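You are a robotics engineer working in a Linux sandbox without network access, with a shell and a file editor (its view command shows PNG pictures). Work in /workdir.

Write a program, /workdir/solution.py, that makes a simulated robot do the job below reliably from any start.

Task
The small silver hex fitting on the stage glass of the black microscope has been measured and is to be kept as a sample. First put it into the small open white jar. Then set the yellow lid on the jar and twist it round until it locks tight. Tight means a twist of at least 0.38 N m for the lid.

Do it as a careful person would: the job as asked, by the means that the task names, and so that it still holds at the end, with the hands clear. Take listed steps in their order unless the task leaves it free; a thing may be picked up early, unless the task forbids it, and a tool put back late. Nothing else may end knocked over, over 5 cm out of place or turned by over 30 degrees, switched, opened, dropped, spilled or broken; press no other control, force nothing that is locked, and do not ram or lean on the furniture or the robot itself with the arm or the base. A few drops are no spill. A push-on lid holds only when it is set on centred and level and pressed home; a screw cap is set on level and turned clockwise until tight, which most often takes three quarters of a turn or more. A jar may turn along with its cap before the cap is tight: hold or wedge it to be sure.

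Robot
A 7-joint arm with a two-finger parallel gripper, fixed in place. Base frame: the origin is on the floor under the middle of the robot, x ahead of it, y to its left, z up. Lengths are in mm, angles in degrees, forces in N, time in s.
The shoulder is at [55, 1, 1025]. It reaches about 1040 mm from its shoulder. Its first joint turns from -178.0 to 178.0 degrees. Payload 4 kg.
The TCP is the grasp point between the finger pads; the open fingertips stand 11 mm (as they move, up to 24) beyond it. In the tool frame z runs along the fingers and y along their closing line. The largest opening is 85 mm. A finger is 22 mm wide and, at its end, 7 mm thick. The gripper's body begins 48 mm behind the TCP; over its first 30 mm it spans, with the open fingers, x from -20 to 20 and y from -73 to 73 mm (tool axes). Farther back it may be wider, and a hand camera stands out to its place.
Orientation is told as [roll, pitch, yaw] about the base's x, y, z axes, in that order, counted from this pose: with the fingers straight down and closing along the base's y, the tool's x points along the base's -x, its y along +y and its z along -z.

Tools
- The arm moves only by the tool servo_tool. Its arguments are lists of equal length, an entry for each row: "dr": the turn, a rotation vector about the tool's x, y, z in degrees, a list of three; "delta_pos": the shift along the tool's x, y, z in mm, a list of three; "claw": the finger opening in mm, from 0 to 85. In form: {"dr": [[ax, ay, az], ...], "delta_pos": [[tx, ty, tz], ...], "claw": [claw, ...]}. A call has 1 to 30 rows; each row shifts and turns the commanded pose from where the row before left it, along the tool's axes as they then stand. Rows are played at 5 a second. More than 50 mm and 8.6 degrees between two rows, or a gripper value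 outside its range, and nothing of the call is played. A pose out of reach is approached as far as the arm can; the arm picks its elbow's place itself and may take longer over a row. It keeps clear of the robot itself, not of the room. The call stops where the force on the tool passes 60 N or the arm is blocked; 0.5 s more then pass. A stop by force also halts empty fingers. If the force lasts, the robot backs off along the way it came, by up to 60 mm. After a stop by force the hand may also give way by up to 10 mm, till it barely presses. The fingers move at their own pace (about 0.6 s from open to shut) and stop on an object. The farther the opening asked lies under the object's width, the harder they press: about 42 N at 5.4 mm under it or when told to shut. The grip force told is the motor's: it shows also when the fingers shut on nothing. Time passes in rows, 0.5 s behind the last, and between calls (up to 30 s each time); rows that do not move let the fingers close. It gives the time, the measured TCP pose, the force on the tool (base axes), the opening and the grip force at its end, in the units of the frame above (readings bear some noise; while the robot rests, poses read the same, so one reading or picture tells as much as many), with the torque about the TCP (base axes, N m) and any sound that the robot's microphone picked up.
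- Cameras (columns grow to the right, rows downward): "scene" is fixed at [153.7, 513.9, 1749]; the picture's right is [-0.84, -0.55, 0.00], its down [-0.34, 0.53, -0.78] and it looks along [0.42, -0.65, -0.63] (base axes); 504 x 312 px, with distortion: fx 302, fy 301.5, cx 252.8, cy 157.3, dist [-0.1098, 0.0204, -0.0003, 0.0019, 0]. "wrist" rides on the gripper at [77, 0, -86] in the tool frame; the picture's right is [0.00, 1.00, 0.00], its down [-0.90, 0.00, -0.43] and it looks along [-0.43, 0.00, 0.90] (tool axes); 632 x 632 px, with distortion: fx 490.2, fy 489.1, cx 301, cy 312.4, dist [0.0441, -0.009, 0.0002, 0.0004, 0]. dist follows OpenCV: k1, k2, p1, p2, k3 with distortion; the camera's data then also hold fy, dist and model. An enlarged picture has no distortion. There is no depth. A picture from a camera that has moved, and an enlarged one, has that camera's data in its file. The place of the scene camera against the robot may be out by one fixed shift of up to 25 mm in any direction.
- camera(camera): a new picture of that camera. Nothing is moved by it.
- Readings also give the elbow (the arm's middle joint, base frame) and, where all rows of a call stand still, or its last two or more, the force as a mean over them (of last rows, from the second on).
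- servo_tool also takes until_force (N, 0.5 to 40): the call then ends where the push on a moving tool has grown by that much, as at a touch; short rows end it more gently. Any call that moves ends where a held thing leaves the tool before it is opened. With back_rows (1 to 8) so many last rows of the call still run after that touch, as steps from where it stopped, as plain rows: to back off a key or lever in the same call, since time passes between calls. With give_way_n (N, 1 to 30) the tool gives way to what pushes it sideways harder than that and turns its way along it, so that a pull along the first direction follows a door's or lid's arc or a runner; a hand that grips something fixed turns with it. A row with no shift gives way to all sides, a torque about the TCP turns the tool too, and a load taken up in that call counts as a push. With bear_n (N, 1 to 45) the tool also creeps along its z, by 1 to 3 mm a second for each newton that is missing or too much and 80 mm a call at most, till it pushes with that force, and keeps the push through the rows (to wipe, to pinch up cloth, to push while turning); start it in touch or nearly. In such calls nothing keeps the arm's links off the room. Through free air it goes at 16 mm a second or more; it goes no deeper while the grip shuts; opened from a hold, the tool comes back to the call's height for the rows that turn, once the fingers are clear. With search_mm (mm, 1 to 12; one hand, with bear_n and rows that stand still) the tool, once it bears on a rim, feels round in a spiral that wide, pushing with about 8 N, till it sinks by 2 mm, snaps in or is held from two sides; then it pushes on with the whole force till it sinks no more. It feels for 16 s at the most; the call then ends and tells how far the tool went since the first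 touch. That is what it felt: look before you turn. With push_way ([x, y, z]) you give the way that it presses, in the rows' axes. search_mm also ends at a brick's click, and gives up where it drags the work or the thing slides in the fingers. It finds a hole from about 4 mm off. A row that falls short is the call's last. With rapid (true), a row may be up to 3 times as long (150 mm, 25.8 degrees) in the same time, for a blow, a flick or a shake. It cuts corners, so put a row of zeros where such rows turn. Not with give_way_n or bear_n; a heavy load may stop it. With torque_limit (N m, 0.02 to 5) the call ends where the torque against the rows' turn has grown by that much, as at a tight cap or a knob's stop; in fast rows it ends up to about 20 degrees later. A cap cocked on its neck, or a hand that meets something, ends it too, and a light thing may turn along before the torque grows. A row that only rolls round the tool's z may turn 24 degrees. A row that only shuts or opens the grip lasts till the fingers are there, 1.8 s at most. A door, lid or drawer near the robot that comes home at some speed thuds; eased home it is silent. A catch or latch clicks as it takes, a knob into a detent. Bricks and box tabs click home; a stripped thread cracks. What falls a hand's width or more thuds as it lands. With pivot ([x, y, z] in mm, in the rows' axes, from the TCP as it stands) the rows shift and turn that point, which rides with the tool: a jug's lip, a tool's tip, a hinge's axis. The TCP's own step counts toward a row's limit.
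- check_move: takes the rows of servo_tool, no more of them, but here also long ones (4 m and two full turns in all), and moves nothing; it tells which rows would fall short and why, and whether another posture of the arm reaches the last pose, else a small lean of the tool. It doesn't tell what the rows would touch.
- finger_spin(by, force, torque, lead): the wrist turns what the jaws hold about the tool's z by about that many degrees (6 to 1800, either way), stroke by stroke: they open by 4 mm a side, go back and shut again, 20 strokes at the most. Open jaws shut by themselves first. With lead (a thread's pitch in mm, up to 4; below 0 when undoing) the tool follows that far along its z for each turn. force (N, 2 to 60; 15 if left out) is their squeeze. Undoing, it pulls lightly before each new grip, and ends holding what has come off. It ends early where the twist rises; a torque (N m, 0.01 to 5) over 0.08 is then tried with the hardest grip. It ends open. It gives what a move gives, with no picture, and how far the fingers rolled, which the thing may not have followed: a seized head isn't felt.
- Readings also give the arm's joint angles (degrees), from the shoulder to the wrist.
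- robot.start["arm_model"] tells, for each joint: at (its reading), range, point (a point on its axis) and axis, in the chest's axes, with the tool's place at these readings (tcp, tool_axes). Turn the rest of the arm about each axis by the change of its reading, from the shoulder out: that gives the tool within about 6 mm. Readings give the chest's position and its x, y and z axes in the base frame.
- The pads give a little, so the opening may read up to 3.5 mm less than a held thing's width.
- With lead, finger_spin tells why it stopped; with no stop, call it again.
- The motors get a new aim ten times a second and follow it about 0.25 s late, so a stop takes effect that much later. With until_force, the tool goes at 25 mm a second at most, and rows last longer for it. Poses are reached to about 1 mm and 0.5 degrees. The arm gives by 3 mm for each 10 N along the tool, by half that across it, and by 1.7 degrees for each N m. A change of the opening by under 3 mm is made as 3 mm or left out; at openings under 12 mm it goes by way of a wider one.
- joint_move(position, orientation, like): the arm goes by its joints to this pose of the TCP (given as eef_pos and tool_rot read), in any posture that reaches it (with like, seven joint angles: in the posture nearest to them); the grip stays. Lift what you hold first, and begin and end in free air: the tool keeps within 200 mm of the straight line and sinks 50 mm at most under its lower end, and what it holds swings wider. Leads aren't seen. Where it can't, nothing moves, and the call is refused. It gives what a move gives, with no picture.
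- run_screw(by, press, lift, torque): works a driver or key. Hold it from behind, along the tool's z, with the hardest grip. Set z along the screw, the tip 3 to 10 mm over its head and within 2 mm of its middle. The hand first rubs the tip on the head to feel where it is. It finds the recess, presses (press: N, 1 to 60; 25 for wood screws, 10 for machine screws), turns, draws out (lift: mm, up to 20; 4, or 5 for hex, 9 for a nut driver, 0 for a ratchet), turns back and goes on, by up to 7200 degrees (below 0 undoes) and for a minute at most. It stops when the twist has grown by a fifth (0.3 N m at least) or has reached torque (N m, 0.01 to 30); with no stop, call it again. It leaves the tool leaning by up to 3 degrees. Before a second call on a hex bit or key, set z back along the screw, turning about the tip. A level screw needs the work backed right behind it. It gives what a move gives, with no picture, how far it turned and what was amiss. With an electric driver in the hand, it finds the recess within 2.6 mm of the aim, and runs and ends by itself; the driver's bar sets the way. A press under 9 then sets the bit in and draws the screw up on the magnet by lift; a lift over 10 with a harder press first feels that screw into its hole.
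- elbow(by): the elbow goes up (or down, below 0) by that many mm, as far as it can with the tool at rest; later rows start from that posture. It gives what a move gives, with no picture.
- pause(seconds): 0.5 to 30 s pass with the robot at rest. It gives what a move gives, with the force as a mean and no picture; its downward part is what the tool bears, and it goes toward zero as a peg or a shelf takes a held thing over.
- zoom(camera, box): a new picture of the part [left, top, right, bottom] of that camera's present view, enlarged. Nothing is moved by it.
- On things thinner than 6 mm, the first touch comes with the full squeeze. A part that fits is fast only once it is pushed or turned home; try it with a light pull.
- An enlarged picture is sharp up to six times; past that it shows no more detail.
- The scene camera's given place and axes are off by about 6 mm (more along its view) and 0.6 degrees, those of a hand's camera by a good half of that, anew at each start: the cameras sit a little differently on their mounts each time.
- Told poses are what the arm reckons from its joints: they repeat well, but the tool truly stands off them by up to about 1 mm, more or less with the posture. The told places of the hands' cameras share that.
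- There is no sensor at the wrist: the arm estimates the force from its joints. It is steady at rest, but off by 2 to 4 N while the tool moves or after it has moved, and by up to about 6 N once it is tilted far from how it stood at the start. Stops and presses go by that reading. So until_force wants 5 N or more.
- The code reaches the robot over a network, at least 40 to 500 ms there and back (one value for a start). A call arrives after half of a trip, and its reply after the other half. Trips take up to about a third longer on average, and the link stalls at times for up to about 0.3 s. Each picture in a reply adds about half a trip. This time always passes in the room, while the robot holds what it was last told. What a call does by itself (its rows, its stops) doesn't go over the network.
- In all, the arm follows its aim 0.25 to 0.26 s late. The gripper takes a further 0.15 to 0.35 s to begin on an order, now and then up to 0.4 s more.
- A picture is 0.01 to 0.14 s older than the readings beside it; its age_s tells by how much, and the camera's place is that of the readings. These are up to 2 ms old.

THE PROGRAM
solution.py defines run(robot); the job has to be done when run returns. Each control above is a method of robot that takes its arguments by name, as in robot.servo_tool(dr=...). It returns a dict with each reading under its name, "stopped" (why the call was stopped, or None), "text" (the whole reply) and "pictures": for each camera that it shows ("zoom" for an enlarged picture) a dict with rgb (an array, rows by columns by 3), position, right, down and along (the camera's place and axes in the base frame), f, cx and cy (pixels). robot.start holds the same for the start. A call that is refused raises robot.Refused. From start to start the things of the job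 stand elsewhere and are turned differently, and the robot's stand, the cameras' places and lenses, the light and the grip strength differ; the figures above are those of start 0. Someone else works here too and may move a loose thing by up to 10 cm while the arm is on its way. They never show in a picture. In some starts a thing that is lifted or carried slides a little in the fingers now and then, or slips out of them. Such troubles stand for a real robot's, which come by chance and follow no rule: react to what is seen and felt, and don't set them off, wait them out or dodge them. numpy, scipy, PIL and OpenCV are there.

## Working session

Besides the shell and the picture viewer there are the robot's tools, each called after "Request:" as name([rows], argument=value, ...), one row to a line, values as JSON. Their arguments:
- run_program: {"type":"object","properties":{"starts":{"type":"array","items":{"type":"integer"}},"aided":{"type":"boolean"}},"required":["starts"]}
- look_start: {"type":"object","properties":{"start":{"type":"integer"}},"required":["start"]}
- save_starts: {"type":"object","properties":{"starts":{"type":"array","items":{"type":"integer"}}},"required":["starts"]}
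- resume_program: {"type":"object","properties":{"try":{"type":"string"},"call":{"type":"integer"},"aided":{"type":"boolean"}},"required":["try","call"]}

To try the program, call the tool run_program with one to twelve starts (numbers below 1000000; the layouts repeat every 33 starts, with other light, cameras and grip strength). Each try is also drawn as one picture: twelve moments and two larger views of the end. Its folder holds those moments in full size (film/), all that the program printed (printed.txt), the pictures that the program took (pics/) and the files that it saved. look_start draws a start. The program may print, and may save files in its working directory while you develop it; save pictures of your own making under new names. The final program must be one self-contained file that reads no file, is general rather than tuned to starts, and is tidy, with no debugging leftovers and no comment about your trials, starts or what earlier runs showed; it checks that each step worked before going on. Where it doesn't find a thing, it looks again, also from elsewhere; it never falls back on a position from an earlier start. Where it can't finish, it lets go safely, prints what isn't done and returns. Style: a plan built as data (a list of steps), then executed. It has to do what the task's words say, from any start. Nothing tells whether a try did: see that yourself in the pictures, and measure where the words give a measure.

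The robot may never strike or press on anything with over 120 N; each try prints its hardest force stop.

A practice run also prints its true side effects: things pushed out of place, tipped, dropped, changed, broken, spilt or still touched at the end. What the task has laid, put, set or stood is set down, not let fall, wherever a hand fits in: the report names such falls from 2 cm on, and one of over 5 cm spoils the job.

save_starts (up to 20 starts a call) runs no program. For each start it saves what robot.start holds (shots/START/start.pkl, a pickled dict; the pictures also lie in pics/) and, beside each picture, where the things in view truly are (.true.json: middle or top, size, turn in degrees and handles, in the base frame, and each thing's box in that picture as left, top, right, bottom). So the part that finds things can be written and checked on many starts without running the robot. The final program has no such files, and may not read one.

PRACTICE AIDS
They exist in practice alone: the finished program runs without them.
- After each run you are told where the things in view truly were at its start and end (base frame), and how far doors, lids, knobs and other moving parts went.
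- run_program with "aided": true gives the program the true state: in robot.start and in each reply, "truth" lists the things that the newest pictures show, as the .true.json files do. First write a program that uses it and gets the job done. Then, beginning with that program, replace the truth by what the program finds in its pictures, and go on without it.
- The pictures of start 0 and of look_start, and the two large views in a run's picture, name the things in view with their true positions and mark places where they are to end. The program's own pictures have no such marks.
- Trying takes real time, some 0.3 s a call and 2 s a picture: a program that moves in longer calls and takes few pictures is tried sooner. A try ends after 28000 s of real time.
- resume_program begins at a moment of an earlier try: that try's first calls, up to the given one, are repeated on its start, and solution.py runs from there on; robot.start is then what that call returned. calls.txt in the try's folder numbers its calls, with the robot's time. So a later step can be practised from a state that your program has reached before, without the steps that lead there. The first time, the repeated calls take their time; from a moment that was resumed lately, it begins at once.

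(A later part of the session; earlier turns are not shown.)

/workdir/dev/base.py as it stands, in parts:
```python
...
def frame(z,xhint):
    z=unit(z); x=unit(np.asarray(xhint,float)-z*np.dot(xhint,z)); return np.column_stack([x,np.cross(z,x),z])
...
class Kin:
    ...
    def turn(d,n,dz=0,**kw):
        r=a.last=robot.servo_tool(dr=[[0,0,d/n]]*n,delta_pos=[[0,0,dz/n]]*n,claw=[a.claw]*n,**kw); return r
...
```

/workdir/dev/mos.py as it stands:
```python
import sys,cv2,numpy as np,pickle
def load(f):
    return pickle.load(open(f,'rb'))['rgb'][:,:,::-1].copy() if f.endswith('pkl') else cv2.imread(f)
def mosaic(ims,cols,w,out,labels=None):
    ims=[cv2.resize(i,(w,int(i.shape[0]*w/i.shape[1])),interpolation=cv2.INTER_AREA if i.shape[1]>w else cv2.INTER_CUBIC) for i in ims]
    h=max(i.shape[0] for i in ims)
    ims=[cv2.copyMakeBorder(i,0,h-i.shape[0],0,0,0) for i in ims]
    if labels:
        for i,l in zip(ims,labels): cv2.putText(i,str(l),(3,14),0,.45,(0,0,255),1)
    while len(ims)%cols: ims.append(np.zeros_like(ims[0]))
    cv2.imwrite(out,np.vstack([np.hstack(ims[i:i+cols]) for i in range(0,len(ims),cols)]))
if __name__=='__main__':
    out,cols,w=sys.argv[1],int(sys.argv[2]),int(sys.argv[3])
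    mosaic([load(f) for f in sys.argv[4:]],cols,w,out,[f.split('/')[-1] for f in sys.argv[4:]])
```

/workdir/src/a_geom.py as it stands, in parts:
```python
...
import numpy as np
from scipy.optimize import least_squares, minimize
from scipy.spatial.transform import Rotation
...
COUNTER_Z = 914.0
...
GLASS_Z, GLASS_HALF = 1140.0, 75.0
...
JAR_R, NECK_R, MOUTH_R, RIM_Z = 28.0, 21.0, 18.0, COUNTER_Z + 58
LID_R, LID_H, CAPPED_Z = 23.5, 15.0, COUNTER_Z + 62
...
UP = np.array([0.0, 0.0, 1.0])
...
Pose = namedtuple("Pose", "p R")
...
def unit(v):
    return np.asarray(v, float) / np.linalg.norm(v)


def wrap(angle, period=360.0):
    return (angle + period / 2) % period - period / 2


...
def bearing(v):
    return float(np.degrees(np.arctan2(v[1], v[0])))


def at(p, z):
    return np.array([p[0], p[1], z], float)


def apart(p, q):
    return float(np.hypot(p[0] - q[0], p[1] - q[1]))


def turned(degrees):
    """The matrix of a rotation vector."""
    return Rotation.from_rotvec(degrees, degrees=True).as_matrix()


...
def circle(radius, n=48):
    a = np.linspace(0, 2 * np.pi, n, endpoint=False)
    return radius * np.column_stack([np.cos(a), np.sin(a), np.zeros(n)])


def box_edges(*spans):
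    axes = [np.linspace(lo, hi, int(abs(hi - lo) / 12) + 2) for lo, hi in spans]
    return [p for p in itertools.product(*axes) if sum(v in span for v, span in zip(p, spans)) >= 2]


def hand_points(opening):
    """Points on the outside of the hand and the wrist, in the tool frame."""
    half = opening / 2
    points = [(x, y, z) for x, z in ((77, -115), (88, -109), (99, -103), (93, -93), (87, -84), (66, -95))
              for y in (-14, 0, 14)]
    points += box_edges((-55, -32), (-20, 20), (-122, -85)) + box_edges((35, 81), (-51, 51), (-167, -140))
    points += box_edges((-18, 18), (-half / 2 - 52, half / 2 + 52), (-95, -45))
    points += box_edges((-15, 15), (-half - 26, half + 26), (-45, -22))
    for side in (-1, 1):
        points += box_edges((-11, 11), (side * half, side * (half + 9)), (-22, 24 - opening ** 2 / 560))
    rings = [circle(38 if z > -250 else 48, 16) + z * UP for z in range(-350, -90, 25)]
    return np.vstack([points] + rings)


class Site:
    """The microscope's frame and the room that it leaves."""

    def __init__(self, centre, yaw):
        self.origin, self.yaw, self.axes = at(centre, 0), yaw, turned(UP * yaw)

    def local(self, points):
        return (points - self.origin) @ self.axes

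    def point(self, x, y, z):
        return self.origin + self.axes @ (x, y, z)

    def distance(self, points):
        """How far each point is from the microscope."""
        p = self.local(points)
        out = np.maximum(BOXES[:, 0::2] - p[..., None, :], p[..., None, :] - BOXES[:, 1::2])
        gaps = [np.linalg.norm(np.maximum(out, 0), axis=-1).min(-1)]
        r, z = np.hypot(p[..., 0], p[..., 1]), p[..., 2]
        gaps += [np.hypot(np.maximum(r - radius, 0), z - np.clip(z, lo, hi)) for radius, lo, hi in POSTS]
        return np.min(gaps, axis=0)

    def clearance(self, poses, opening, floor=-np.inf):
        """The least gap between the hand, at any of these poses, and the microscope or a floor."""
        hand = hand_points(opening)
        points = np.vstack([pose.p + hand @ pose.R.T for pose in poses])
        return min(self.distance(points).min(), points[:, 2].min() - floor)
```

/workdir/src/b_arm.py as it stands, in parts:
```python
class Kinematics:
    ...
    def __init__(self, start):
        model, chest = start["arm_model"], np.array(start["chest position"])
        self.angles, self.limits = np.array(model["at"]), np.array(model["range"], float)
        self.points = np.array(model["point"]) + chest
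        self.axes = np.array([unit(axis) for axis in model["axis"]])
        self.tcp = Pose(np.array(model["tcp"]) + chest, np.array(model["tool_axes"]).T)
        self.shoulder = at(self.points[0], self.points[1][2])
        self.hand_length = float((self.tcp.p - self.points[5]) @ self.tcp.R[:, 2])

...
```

View /tmp/a.png

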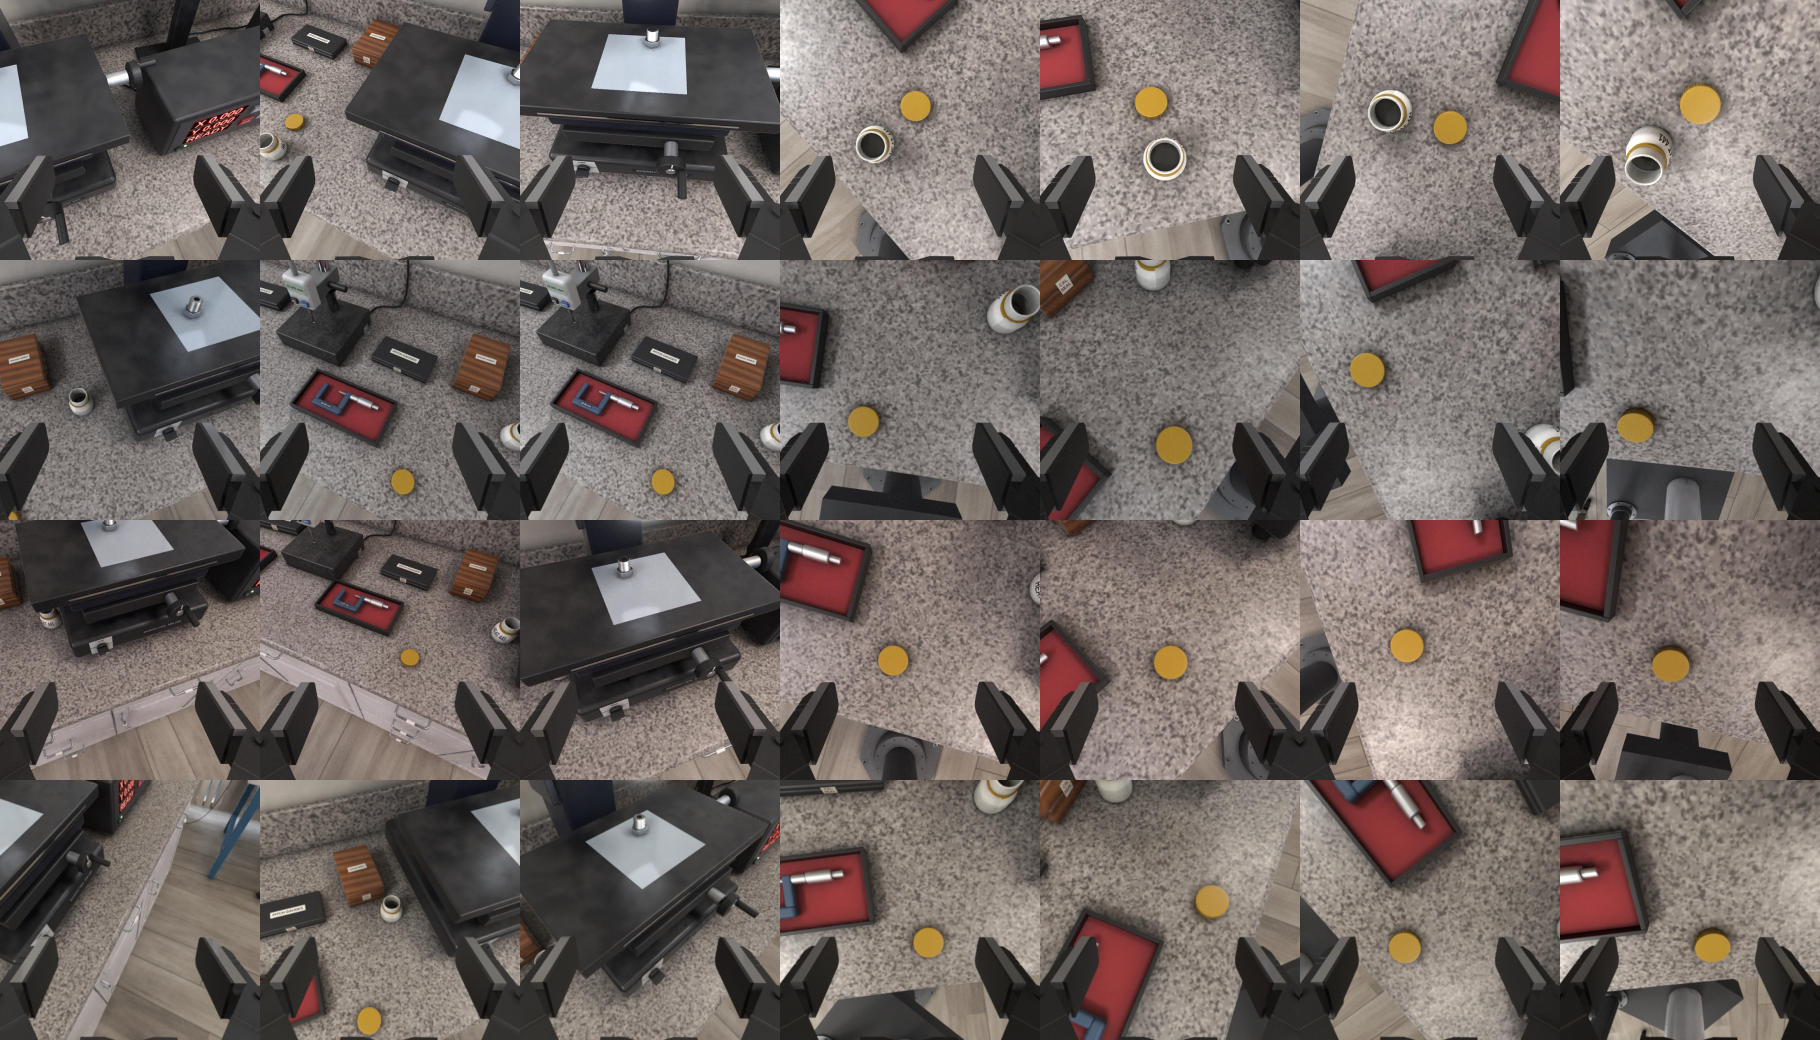

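```bash
cd /workdir; cat > src/c_view.py <<'E'


class View:
    """A picture and its camera. For the wrist camera, mount is its error in the tool frame: shift and turn."""

    def __init__(self, picture, hand=None, gap=None, mount=np.zeros(6)):
        self.picture, self.hand, self.gap = picture, hand, gap
        self.focal = np.array([picture["f"], picture.get("fy", picture["f"])])
        self.middle = np.array([picture["cx"], picture["cy"]])
        self.lens = np.array(picture.get("dist", np.zeros(5)), float)
        self.remount(mount)
        rgb = picture["rgb"].astype(np.float32)
        self.light = np.log(rgb.mean(2) + 10)
        yellow = np.log((rgb[..., 1] + 10) / (rgb[..., 2] + 10))
        self.yellow = yellow - np.median(yellow)
        self.hidden = np.zeros(self.light.shape, np.float32)
        if hand is not None:
            for part in finger_parts(gap):
                outline = cv2.convexHull(self.project(hand.p + part @ hand.R.T).clip(-3000, 3000).astype(np.int32))
                cv2.fillConvexPoly(self.hidden, outline, np.nan)

    def remount(self, mount):
        self.position = np.array(self.picture["position"], float)
        self.axes = np.column_stack([self.picture[name] for name in ("right", "down", "along")])
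        if self.hand is not None:
            self.position = self.position + self.hand.R @ mount[:3]
            self.axes = turned(self.hand.R @ mount[3:]) @ self.axes

    def project(self, points):
        ray = (points - self.position) @ self.axes
        x, y = np.moveaxis(np.clip(ray[..., :2] / np.maximum(ray[..., 2:], 1e-3), -9, 9), -1, 0)
        k1, k2, p1, p2, _ = self.lens
        r2 = np.minimum(x * x + y * y, 1.6)
        gain = 1 + k1 * r2 + k2 * r2 * r2
        bent = np.stack([x * gain + 2 * p1 * x * y + p2 * (r2 + 2 * x * x),
                         y * gain + 2 * p2 * x * y + p1 * (r2 + 2 * y * y)], -1)
        return self.middle + self.focal * bent

    def on_level(self, pixels, z):
        """Where the rays of these pixels meet the level z."""
        flat = ((np.asarray(pixels, float) - self.middle) / self.focal).reshape(-1, 1, 2)
        flat = cv2.undistortPoints(flat, np.eye(3), self.lens)[:, 0]
        rays = np.column_stack([flat, np.ones(len(flat))]) @ self.axes.T
        return self.position + rays * (z - self.position[2]) / rays[:, 2:]

    def sample(self, image, points):
        """The image's values at these points of the room; NaN where they are out of sight."""
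        u, v = np.moveaxis(self.project(points), -1, 0)
        return map_coordinates(image + self.hidden, [v, u], order=1, cval=np.nan)


def average(values, least=0.5):
    """The mean along the last axis of what is in sight; NaN where too little of it is."""
    seen = np.isfinite(values)
    mean = np.where(seen, values, 0).sum(-1) / np.maximum(seen.sum(-1), 1)
    return np.where(seen.mean(-1) >= least, mean, np.nan)


def grid(centre, spans, steps):
    axes = [c + np.arange(-span, span + step / 2, step) for c, span, step in zip(centre, spans, steps)]
    return np.stack(np.meshgrid(*axes, indexing="ij"), -1)


def search(score, centre, spans, steps, refinements=0):
    """The best place on a grid, then on ever finer ones round it, and its score."""
    steps = np.array(steps, float)
    for _ in range(refinements + 1):
        places = grid(centre, spans, steps).reshape(-1, len(steps))
        scores = np.concatenate([score(places[k:k + 4000]) for k in range(0, len(places), 4000)])
        scores = np.nan_to_num(scores, nan=-9.0)
        centre, spans, steps = places[scores.argmax()], steps, steps / 3
    return centre, float(scores.max())


def placed(shape, places):
    """Copies of a shape's points at places (x, y) or (x, y, yaw)."""
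    yaw = np.radians(places[:, 2:3]) if places.shape[1] > 2 else np.zeros((len(places), 1))
    c, s, (x, y, z) = np.cos(yaw), np.sin(yaw), shape.T
    return np.stack([places[:, :1] + c * x - s * y, places[:, 1:2] + s * x + c * y, z + 0 * c], -1)


def square(half, z, count):
    along = np.linspace(-0.85, 0.85, count) * GLASS_HALF
    return np.array([p for a in along for side in (-half, half) for p in ((a, side, z), (side, a, z))])


def find_glass(view, shoulder, near=None):
    """The microscope's frame, from the light square of glass on the black stage; or None."""
    inner = at_level(grid((0, 0), (55, 55), (27.5, 27.5)), GLASS_Z)
    wings = at_level(grid((0, 0), (90, 175), (45, 35)), GLASS_Z)
    stage = np.vstack([square(97, GLASS_Z, 4), wings[abs(wings[:, 1]) > 120]])

    def contrast(places):
        glass, black = (view.sample(view.light, placed(shape, places)) for shape in (inner, stage))
        spread = sum(average(abs(part - average(part)[:, None])) for part in (glass, black))
        return average(glass, 0.7) - average(black, 0.6) - 1.5 * spread

    def edges(width):
        return lambda places: average(np.clip(
            view.sample(view.light, placed(square(GLASS_HALF - width, GLASS_Z, 12), places))
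            - view.sample(view.light, placed(square(GLASS_HALF + width, GLASS_Z, 12), places)), -1.2, 1.2), 0.7)

    if near is None:
        spots = at_level(grid(shoulder[:2], (1000, 1000), (20, 20)), GLASS_Z)
        patch = np.vstack([inner[::4], square(105, GLASS_Z, 2)]) * (1, 1, 0)
        values = view.sample(view.light, spots[:, None] + patch)
        lighter = np.nan_to_num(average(values[:, :7], 0.7) - average(values[:, 7:]), nan=-9.0)
        spots = spots[np.argsort(-lighter)[:40], :2]
    else:
        spots = [near[:2]]
    tries = [search(contrast, (*spot, 0), (10, 10, 90), (10, 10, 15)) for spot in spots]
    place, score = search(contrast, max(tries, key=lambda t: t[1])[0], (40, 40, 90), (8, 8, 7.5))
    place, _ = search(edges(8), place, (24, 24, 12), (4, 4, 3))
    place, sharpness = search(edges(2), place, (8, 8, 4), (1.6, 1.6, 1), 2)
    if score < 0.35 or sharpness < 0.3:
        return None
    ahead = bearing(at(place, 0) - shoulder)
    return Site(place[:2], ahead + wrap(place[2] - ahead, 180))


def find_jar(view, near, reach):
    """The middle of the open jar's rim, from the white rim, the dark mouth and the orange band; or None."""
    facing = bearing(view.position - near)
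    front = circle(1.0, 24)[np.cos(np.radians(np.arange(24) * 15 - facing)) > 0.2]

    def ring(image, radius, places, count=24, least=0.5):
        return view.sample(image, placed(circle(radius, count) + UP * RIM_Z, places))

    def looks(places):
        mouth = average(ring(view.light, 19.5, places)) - average(ring(view.light, 11, places, 8))
        band = average(view.sample(view.yellow, placed(front * 23.5 + UP * (RIM_Z - 15), places)))
        band = band - average(ring(view.yellow, 16, places, 8))
        return np.minimum(mouth, 2.5 * band)

    def rim(places):
        top = ring(view.light, 19.5, places, 60)
        return average(np.clip(2 * top - ring(view.light, 17.3, places, 60) - ring(view.light, 21.7, places, 60),
                               -0.8, 0.8), 0.3)

    place, score = search(looks, near[:2], (reach, reach), (2.5, 2.5))
    place, sharpness = search(rim, place, (5, 5), (0.8, 0.8), 2)
    view.debug = (score, sharpness)
    return at(place, RIM_Z) if score > 0.25 and sharpness > 0.12 else None


def lid_outline(view, middles, axis, width):
    """How sharply yellow ends at the outline of a lid with this axis, for each of these middles."""
    across = unit(np.cross(axis, view.axes[:, 0]))
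    out = circle(1.0, 48) @ np.array([across, np.cross(axis, across), axis])
    facing = out @ (view.position - middles.mean(0)) > LID_R
    edge = middles[:, None] + np.where(facing, -LID_H / 2, LID_H / 2)[:, None] * axis
    inside, outside = (view.sample(view.yellow, edge + out * (LID_R + d)) for d in (-width, width))
    return average(np.clip(inside - outside, -0.7, 0.7), 0.35)


def find_lid(view, near, reach, top):
    """The middle of the lid, lying level with its top at this height; or None."""
    def disc(places):
        inside = view.sample(view.yellow, placed(np.vstack([circle(17, 8), circle(7, 3)]) + UP * top, places))
        return average(np.minimum(inside, 0.8), 0.7)

    def outline(width):
        return lambda places: lid_outline(view, at_level(places, top - LID_H / 2), UP, width)

    place, yellow = search(disc, near[:2], (reach, reach), (5, 5))
    place, _ = search(outline(4), place, (20, 20), (2, 2))
    place, sharpness = search(outline(1.2), place, (4, 4), (0.8, 0.8), 2)
    view.debug = (yellow, sharpness)
    return at(place, top - LID_H / 2) if yellow > 0.5 and sharpness > 0.2 else None


def mount_error(views, centre):
    """The wrist camera's error on its mount, from how the counter's grain shifts between the views; or None."""
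    spots = grid(centre[:2], (200, 200), (1, 1))
    ground = at_level(spots, COUNTER_Z).reshape(*spots.shape[:2], 3)
    maps = [view.sample(view.light - cv2.GaussianBlur(view.light, (0, 0), 12), ground) for view in views]
    pairs = []
    for (i, first), (j, second) in itertools.combinations(enumerate(maps), 2):
        ours, theirs = [], []
        for r, c in itertools.product(range(32, 370, 24), repeat=2):
            patch, field = first[r - 16:r + 17, c - 16:c + 17], second[r - 30:r + 31, c - 30:c + 31]
            if np.isnan(patch).any() or np.isnan(field).any():
                continue
            match = cv2.matchTemplate(field, patch, cv2.TM_CCOEFF_NORMED)
            a, b = np.unravel_index(match.argmax(), match.shape)
            if match[a, b] > 0.7 and 0 < a < 28 and 0 < b < 28:
                shift = [(lo - hi) / (2 * (lo + hi - 2 * peak)) for lo, peak, hi in
                         (match[a - 1:a + 2, b], match[a, b - 1:b + 2])]
                ours.append(ground[r, c])
                theirs.append(ground[r, c] + (a - 14 + shift[0], b - 14 + shift[1], 0))
        if len(ours) >= 8:
            pairs.append((views[i], views[i].project(np.array(ours)), views[j], views[j].project(np.array(theirs))))

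    def misfit(mount):
        for view in views:
            view.remount(mount)
        gaps = [(a.on_level(u, COUNTER_Z) - b.on_level(v, COUNTER_Z))[:, :2].ravel() for a, u, b, v in pairs]
        return np.concatenate(gaps + [mount * (0.1, 0.1, 0.1, 1, 1, 1)])

    if len(pairs) < 3:
        return None
    fit = least_squares(misfit, np.zeros(6), loss="cauchy", f_scale=0.7, x_scale=(1, 1, 1, 0.2, 0.2, 0.2))
    views[0].debug = (len(pairs), len(fit.fun), np.median(abs(fit.fun)))
    return fit.x if np.median(abs(misfit(fit.x))) < 0.7 else None
E
python3 - <<'E'
s=open('/workdir/src/a_geom.py').read()
s=s.replace("from scipy.optimize import least_squares, minimize","from scipy.ndimage import map_coordinates\nfrom scipy.optimize import least_squares")
s=s.replace('''def apart(''','''def at_level(places, z):
    flat = places.reshape(-1, 2)
    return np.column_stack([flat, np.full(len(flat), z)])


def apart(''')
i=s.index("def hand_points"); j=s.index("class Site")
s=s[:i]+'''def finger_parts(opening):
    """Points on the edges of each finger's pad and links, in the tool frame."""
    half, tip = opening / 2, 24 - opening ** 2 / 560
    parts = [((-11, 11), (half, half + 9), (tip - 40, tip)),
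             ((-14, 14), (half + 3, half + 26), (tip - 62, tip - 36)),
             ((-18, 18), (half / 2 + 12, half / 2 + 52), (-80, tip - 62))]
    return [np.array(box_edges(*part)) * (1, side, 1) for part in parts for side in (-1, 1)]


def hand_points(opening):
    """Points on the outside of the hand, its camera and the wrist, in the tool frame."""
    camera = [(x, y, z) for x, z in ((77, -115), (88, -109), (99, -103), (93, -93), (87, -84), (66, -95))
              for y in (-14, 0, 14)]
    housings = box_edges((-55, -32), (-20, 20), (-122, -85)) + box_edges((35, 81), (-51, 51), (-167, -140))
    wrist = [circle(38 if z > -250 else 48, 16) + z * UP for z in range(-350, -70, 25)]
    return np.vstack([camera, housings] + wrist + finger_parts(opening))


'''+s[j:]
open('/workdir/src/a_geom.py','w').write(s)
E
cat > dev/lib.py <<'E'
import glob,pickle,json,time,sys
exec(''.join(open(f).read() for f in sorted(glob.glob('/workdir/src/*.py'))))
np.set_printoptions(precision=2,suppress=True,linewidth=200)
sys.path.insert(0,'/workdir/dev')
from mos import mosaic
def TT(s):
    T={}
    for c in('scene','wrist'):
        for t in json.load(open(f'/workdir/shots/{s}/pics/000_{c}.true.json'))['things']: T.setdefault(t['name'],t)
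    return T
def V(p,mount=np.zeros(6)):
    return View(p['pic']) if p['tag']=='scene' else View(p['pic'],Pose(*p['pose']),p['gap'],mount)
SH=np.array([60,0,1025.])
JAR='yellow-lidded specimen jar'; STAGE='measuring microscope stage'; FIT='hex fitting'
E
cat > dev/v1.py <<'E'
exec(open('/workdir/dev/lib.py').read())
out={}
for s in range(33):
    st=pickle.load(open(f'shots/{s}/start.pkl','rb')); T=TT(s); t=time.time()
    site=find_glass(View(st['pictures']['scene']),SH)
    if site is None: print(s,None); continue
    out[s]=(site.origin,site.yaw)
    print(s,round(site.yaw),(site.origin-T[STAGE]['centre'])[:2].round() if STAGE in T else site.origin[:2].round(),'sh',site.local(SH)[:2].round(),'fit',site.local(np.array(T[FIT]['centre']))[:2].round(),'' if STAGE in T else [site.local(np.array(T[n]['centre']))[:2].round() for n in(JAR,'lid') if n in T],round(time.time()-t,1))
pickle.dump(out,open('dev/sites.pkl','wb'))
E
python3 dev/v1.py
cat > dev/v2.py <<'E'
exec(open('/workdir/dev/lib.py').read())
for s in (7,14,16,29):
    P,T=pickle.load(open(f'runs/023_start{s}/pics.pkl','rb')); st=T[STAGE]; site=Site(st['centre'],bearing(st['axis'])+90)
    vs=[V(p) for p in P if p['tag']=='cal']; t=time.time()
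    m=mount_error(vs,site.point(-130,410,0)); print(s,'mount',m,vs[0].debug,round(time.time()-t,1))
    for p in P:
        if p['tag']=='scene': continue
        v=V(p,m); o=[p['tag']]; t=time.time()
        if p['tag']!='cal':
            g=find_glass(v,SH); o+=['glass',g and ((g.origin-site.origin)[:2],round(g.yaw-site.yaw,1))]
        c=site.point(-100,420,914)
        j=find_jar(v,c,260); o+=['jar',None if j is None else (j-T[JAR]['centre'])[:2],np.array(v.debug)]
        j=find_lid(v,c,260,929); o+=['lid',None if j is None else (j-T['lid']['centre'])[:2],np.array(v.debug)]
        print('  ',*o,round(time.time()-t,1))
E
python3 dev/v2.py
```

```text
0 None
1 None
2 None
3 0 [ 593. -152.] sh [-534.  148.] fit [ 36. -42.] [array([-120.,  328.]), array([-229.,  420.])] 0.2
4 None
5 0 [-10. -27.] sh [-670.  276.] fit [-24.  76.]  0.2
6 None
7 None
8 -1 [ 674. -320.] sh [-622.  305.] fit [35. 23.] [array([  5., 482.]), array([-186.,  479.])] 0.2
9 0 [ -5. -28.] sh [-623.  233.] fit [-52. -23.]  0.2
10 None
11 None
12 -1 [ 7. 19.] sh [-637.  -74.] fit [  8. -50.]  0.2
13 None
14 None
15 -90 [-2. 13.] sh [-235. -679.] fit [-35. -11.]  0.2
16 0 [10. -2.] sh [-692.  249.] fit [26. 25.]  0.2
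17 -136 [ 317. -653.] sh [-266. -649.] fit [-29.  37.] [array([-407.,  -75.]), array([-452., -250.])] 0.2
18 -89 [ 735. -270.] sh [-277. -673.] fit [-4. 27.] [array([-389.,  -41.]), array([-505., -180.])] 0.1
19 -45 [ 445. -740.] sh [-795.  251.] fit [37.  2.] [array([-87., 214.]), array([-237.,  428.])] 0.1
20 45 [-14. -12.] sh [-529.  507.] fit [-14.  41.]  0.1
21 48 [ 8. -9.] sh [-527.  350.] fit [49.  1.]  0.2
22 -2 [471. 515.] sh [-395. -527.] fit [ 38. -63.] [array([-258.,   47.])] 0.1
23 -3 [  60. -485.] sh [-778.  697.] fit [-93. 541.]  0.1
24 None
25 -45 [ 303. -716.] sh [-678.  336.] fit [59. -4.] [array([-105.,  227.]), array([-169.,  444.])] 0.2
26 None
27 0 [ 11. -14.] sh [-641.  266.] fit [-37. -38.]  0.2
28 None
29 None
30 -89 [  1. -10.] sh [-267. -629.] fit [-3. 13.]  0.1
31 None
32 None
7 mount [-1.18  0.04 -4.73  0.02 -0.26 -0.03] (6, 846, np.float64(0.11511248844249167)) 0.4
   hub glass None jar None [-9. -9.] lid None [-9. -9.] 0.4
   hub glass (array([ 3.64, 32.02]), np.float64(90.1)) jar [-0.9  -0.08] [0.91 0.79] lid [-0.29  0.69] [0.77 0.4 ] 0.4
   shut glass (array([ 3.82, 31.53]), np.float64(90.4)) jar [-0.9  -0.26] [0.89 0.79] lid [-0.38  0.64] [0.76 0.4 ] 0.4
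   glass glass (array([3.69, 2.42]), np.float64(90.3)) jar None [0.15 0.11] lid None [0.04 0.01] 0.4
   cal jar None [0.23 0.15] lid [1.42 0.91] [0.8  0.61] 0.3
   cal jar [-0.09  0.28] [1.06 0.79] lid [0.98 1.09] [0.8  0.61] 0.2
   cal jar [-0.18  0.72] [0.67 0.8 ] lid [1.16 1.04] [0.8  0.64] 0.2
   cal jar [-0.44  0.64] [1.   0.79] lid [1.27 1.11] [0.69 0.54] 0.3
14 mount [-0.89  2.12  1.01  0.19 -0.07 -0.17] (6, 1028, np.float64(0.05737588845963515)) 0.3
   hub glass (array([3.16, 0.6 ]), np.float64(0.5)) jar [-0.03  1.71] [0.84 0.78] lid None [0.31 0.04] 0.4
   hub glass None jar None [0.23 0.08] lid [ 0.53 -0.96] [0.8  0.52] 0.5
   shut glass None jar None [0.23 0.06] lid None [0.32 0.05] 0.5
   glass glass None jar None [0.22 0.07] lid [ 0.53 -1.04] [0.8  0.51] 0.5
   cal jar [1.66 1.27] [0.88 0.79] lid [0.04 0.16] [0.78 0.51] 0.3
   cal jar None [0.21 0.09] lid [0.13 0.07] [0.8  0.68] 0.3
   cal jar None [0.25 0.08] lid [ 0.04 -0.02] [0.8  0.55] 0.3
   cal jar None [0.17 0.07] lid [ 0.13 -0.11] [0.78 0.52] 0.3
16 mount [ 2.67 -2.24 -3.73 -0.29 -0.21 -0.24] (6, 972, np.float64(0.07247610369539359)) 0.3
   hub glass (array([3.24, 0.42]), np.float64(-89.8)) jar [0.69 1.94] [0.63 0.32] lid None [0.31 0.07] 0.4
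   hub glass None jar [ 3.3  -0.11] [0.81 0.69] lid [ 1.73 -0.29] [0.8  0.43] 0.4
   shut glass None jar [ 3.39 -0.02] [0.79 0.69] lid [ 1.82 -0.2 ] [0.8  0.42] 0.4
   glass glass (array([2.93, 0.11]), np.float64(-89.8)) jar None [0.09 0.08] lid None [0.03 0.01] 0.4
   cal jar None [0.19 0.09] lid [ 1.16 -0.2 ] [0.8  0.61] 0.2
   cal jar None [0.19 0.07] lid [0.91 0.16] [0.8  0.62] 0.3
   cal jar None [0.16 0.07] lid [ 1.09 -0.04] [0.78 0.58] 0.2
   cal jar [-272.67  220.6 ] [0.3  0.16] lid [ 1.22 -0.09] [0.79 0.54] 0.2
29 mount [-2.   -1.29 -2.95  0.24  0.03 -0.05] (6, 960, np.float64(0.06287708913743018)) 0.3
   hub glass None jar None [0.21 0.07] lid None [0.01 0.01] 0.4
   hub glass None jar [-0.07  0.06] [0.51 0.75] lid [ 0.64 -0.84] [0.8 0.5] 0.4
   shut glass None jar [-0.16  0.06] [0.51 0.75] lid None [0.31 0.04] 0.5
   glass glass (array([-0.62,  0.44]), np.float64(0.2)) jar None [0.08 0.1 ] lid None [0.27 0.06] 0.5
   cal jar None [0.22 0.1 ] lid [ 0.08 -0.73] [0.79 0.5 ] 0.3
   cal jar None [0.15 0.08] lid [ 0.04 -0.53] [0.62 0.43] 0.3
   cal jar None [0.18 0.06] lid [ 0.17 -0.46] [0.71 0.43] 0.3
   cal jar None [0.3  0.06] lid [ 0.1  -0.28] [0.8  0.45] 0.3
```

```bash
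cd /workdir; cat > dev/v3.py <<'E'
exec(open('/workdir/dev/lib.py').read())
def crop(v,c,half,curves=(),size=380):
    uv=v.project(np.array(c,float)); s=half*v.focal[0]/np.linalg.norm(c-v.position); k=size/(2*s)
    M=np.array([[k,0,size/2-k*uv[0]],[0,k,size/2-k*uv[1]]]); im=cv2.warpAffine(v.picture['rgb'][:,:,::-1].copy(),M,(size,size),flags=cv2.INTER_CUBIC)
    for P,col in curves:
        for q in v.project(P)*k+M[:,2]: cv2.circle(im,tuple(int(round(a)) for a in q),1,col,-1)
    return im
if __name__=='__main__':
  ims=[];fs=[]
  for s in (7,14,16,29):
    P,T=pickle.load(open(f'runs/023_start{s}/pics.pkl','rb')); st=T[STAGE]; site=Site(st['centre'],bearing(st['axis'])+90)
    m=mount_error([V(p) for p in P if p['tag']=='cal'],site.point(-130,410,0))
    if s==7:
        for p in P[-4:]:
            v=V(p,m); c=at(T[JAR]['centre'],972); j=find_jar(v,c,10); c=c if j is None else j
            ims.append(crop(v,c-UP*15,45,[(c+circle(19.5,24),(0,0,255)),(c+circle(23.5,24)-15*UP,(255,0,0)),(c+circle(28,24)-30*UP,(0,255,0))]))
    p=[p for p in P if p['tag']=='glass'][0] if s!=14 else P[0]; v=V(p,m); c=np.array(T[FIT]['centre'],float)
    fs.append(crop(v,c,30,[(c+circle(10,12)+15*UP,(0,0,255)),(c+circle(15,12)-15*UP,(0,255,0))]))
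  mosaic(ims+fs,4,380,'/tmp/a.png')
E
python3 dev/v3.py
```

```text
(no output)
```

View /tmp/a.png

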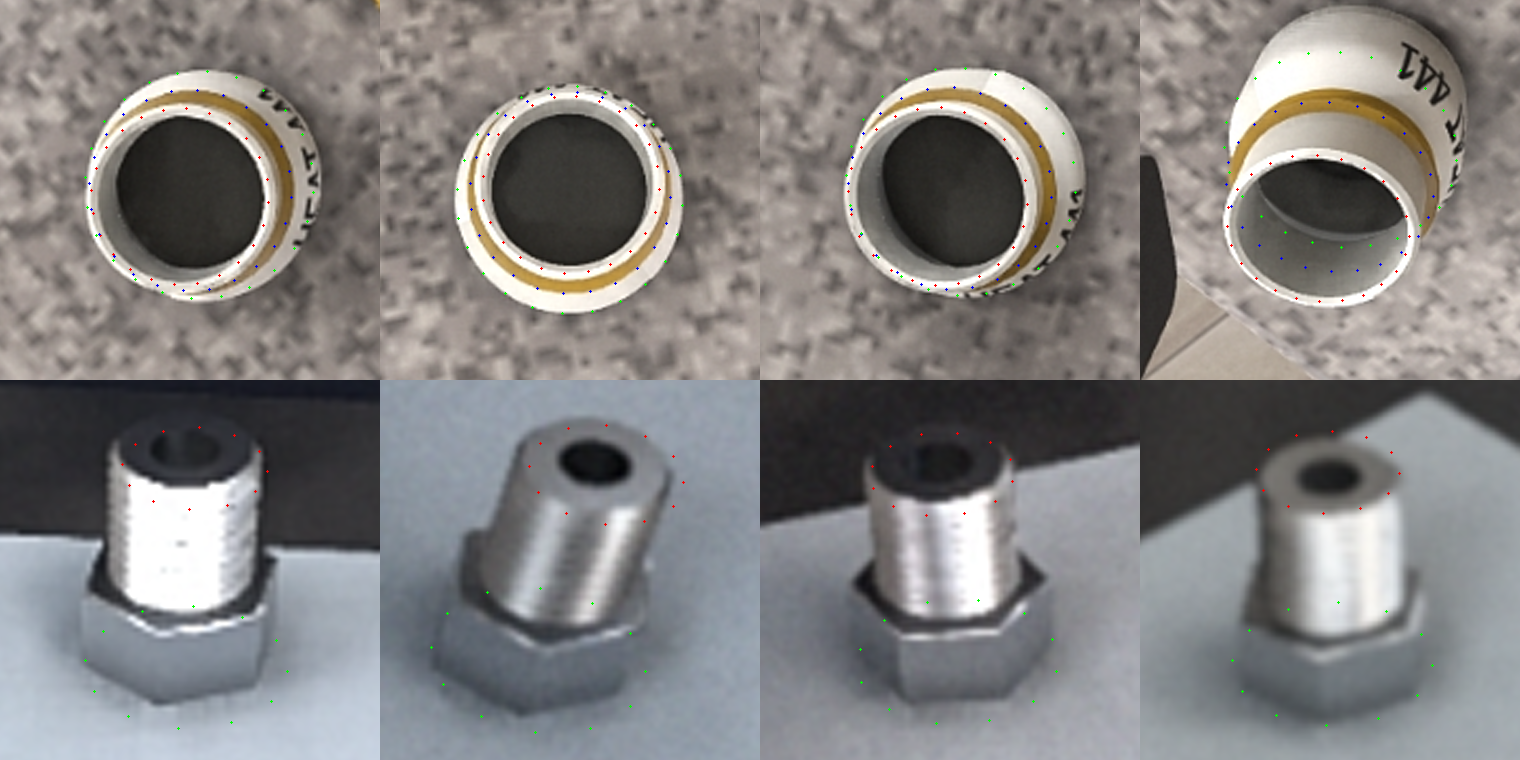

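```bash
cd /workdir; cat > dev/v4.py <<'E'
exec(open('/workdir/dev/lib.py').read())
for s in (7,14,16,29):
    P,T=pickle.load(open(f'runs/023_start{s}/pics.pkl','rb')); st=T[STAGE]; site=Site(st['centre'],bearing(st['axis'])+90)
    print(s,[p['pic']['age_s'] for p in P],[np.round(np.array(p['pose'][1]).T@(p['pic']['position']-p['pose'][0]),1) for p in P if p['tag']=='cal'][:2])
    for tags in (('cal',),('cal','shut')):
      for z in (912,914,916):
        COUNTER_Z=z
        vs=[V(p) for p in P if p['tag'] in tags]
        m=mount_error(vs,site.point(-130,410,0))
        p=[p for p in P if p['tag']=='glass'][0] if s!=14 else P[0]
        g=find_glass(V(p,m),SH)
        print('  ',tags,z,m,np.array(vs[0].debug),site.local(g.origin))
E
python3 dev/v4.py
```

```text
7 [0.048, 0.075, 0.035, 0.023, 0.023, 0.047, 0.022, 0.036, 0.04] [array([ 77.3,   0.3, -86.1]), array([ 76.3,  -0.6, -85.6])]
   ('cal',) 912 [-0.76  0.65 -0.49  0.51 -0.65 -0.94] [  6.   876.     0.22] [0.27 2.78 0.  ]
   ('cal',) 914 [-1.18  0.04 -4.73  0.02 -0.26 -0.03] [  6.   846.     0.12] [3.69 2.42 0.  ]
   ('cal',) 916 [-1.63 -0.39 -8.71 -0.48  0.12  0.98] [  6.   850.     0.33] [3.38 2.24 0.  ]
   ('cal', 'shut') 912 [-1.95  0.74  0.21 -0.07 -0.5   0.31] [  10.   1352.      0.23] [0.62 0.38 0.  ]
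   ('cal', 'shut') 914 [-1.93 -0.08 -3.06 -0.15 -0.26  0.29] [  10.   1294.      0.11] [3.02 1.76 0.  ]
   ('cal', 'shut') 916 [-1.89 -0.76 -6.11 -0.22 -0.04  0.29] [  10.   1282.      0.31] [7.38 1.89 0.  ]
14 [0.032, 0.092, 0.035, 0.047, 0.029, 0.048, 0.029, 0.039, 0.055] [array([ 77.3,  -0.3, -86.2]), array([ 76.7,  -0.5, -85.5])]
   ('cal',) 912 [ 0.56  2.49  3.33  0.41 -0.49 -0.61] [   6.   1038.      0.22] [3.6  2.47 0.  ]
   ('cal',) 914 [-0.89  2.12  1.01  0.19 -0.07 -0.17] [   6.   1028.      0.06] [3.16 0.6  0.  ]
   ('cal',) 916 [-2.44  1.66 -1.11 -0.09  0.35  0.36] [   6.   1010.      0.27] [ 4.49 -1.    0.  ]
   ('cal', 'shut') 912 [-0.78  2.49  4.08  0.05 -0.32  0.15] [  10.   1328.      0.18] [-0.22  2.91  0.  ]
   ('cal', 'shut') 914 [-1.52  2.23  1.95  0.08 -0.04  0.1 ] [  10.   1318.      0.07] [1.78 1.   0.  ]
   ('cal', 'shut') 916 [-2.41  1.86 -0.2   0.09  0.27  0.06] [  10.   1302.      0.23] [ 3.33 -0.02  0.  ]
16 [0.046, 0.055, 0.038, 0.046, 0.024, 0.033, 0.041, 0.023, 0.035] [array([ 77. ,   0.7, -86. ]), array([ 76.5,  -0.4, -85. ])]
   ('cal',) 912 [ 3.54 -2.01 -1.57  0.03 -0.52 -0.94] [  6.  988.    0.2] [1.82 1.76 0.  ]
   ('cal',) 914 [ 2.67 -2.24 -3.73 -0.29 -0.21 -0.24] [  6.   972.     0.07] [2.93 0.11 0.  ]
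   ('cal',) 916 [ 1.9  -2.61 -6.6  -0.57  0.14  0.33] [  6.   956.     0.25] [ 7.02 -1.04  0.  ]
   ('cal', 'shut') 912 [ 2.6  -2.04 -0.32 -0.45 -0.45  0.04] [  10.   1716.      0.15] [0.76 0.6  0.  ]
   ('cal', 'shut') 914 [ 2.54 -1.99 -3.31 -0.35 -0.21 -0.02] [  10.   1682.      0.07] [ 2.76 -0.16  0.  ]
   ('cal', 'shut') 916 [ 2.4  -1.98 -6.39 -0.27  0.04 -0.06] [  10.   1656.      0.19] [7.02 0.02 0.  ]
29 [0.03, 0.061, 0.02, 0.035, 0.033, 0.038, 0.049, 0.026, 0.032] [array([ 76. ,   0.2, -86. ]), array([ 76.7,   0.2, -85.6])]
   ('cal',) 912 [-1.63 -0.85  1.3   0.6  -0.36 -0.76] [  6.  962.    0.3] [-1.45  3.83  0.  ]
   ('cal',) 914 [-2.   -1.29 -2.95  0.24  0.03 -0.05] [  6.   960.     0.06] [-0.13  0.75  0.  ]
   ('cal',) 916 [-3.23 -1.63 -5.03 -0.22  0.4   0.92] [  6.   936.     0.23] [-1.19 -1.32  0.  ]
   ('cal', 'shut') 912 [-0.64 -0.88 -1.25  0.27 -0.32 -0.06] [   9.   1086.      0.32] [-1.45  1.82  0.  ]
   ('cal', 'shut') 914 [-1.43 -1.21 -4.12  0.23  0.02 -0.01] [   9.   1082.      0.07] [0.13 0.5  0.  ]
   ('cal', 'shut') 916 [-2.08 -1.27 -6.42  0.25  0.3   0.04] [   9.   1056.      0.22] [0.88 0.25 0.  ]
```

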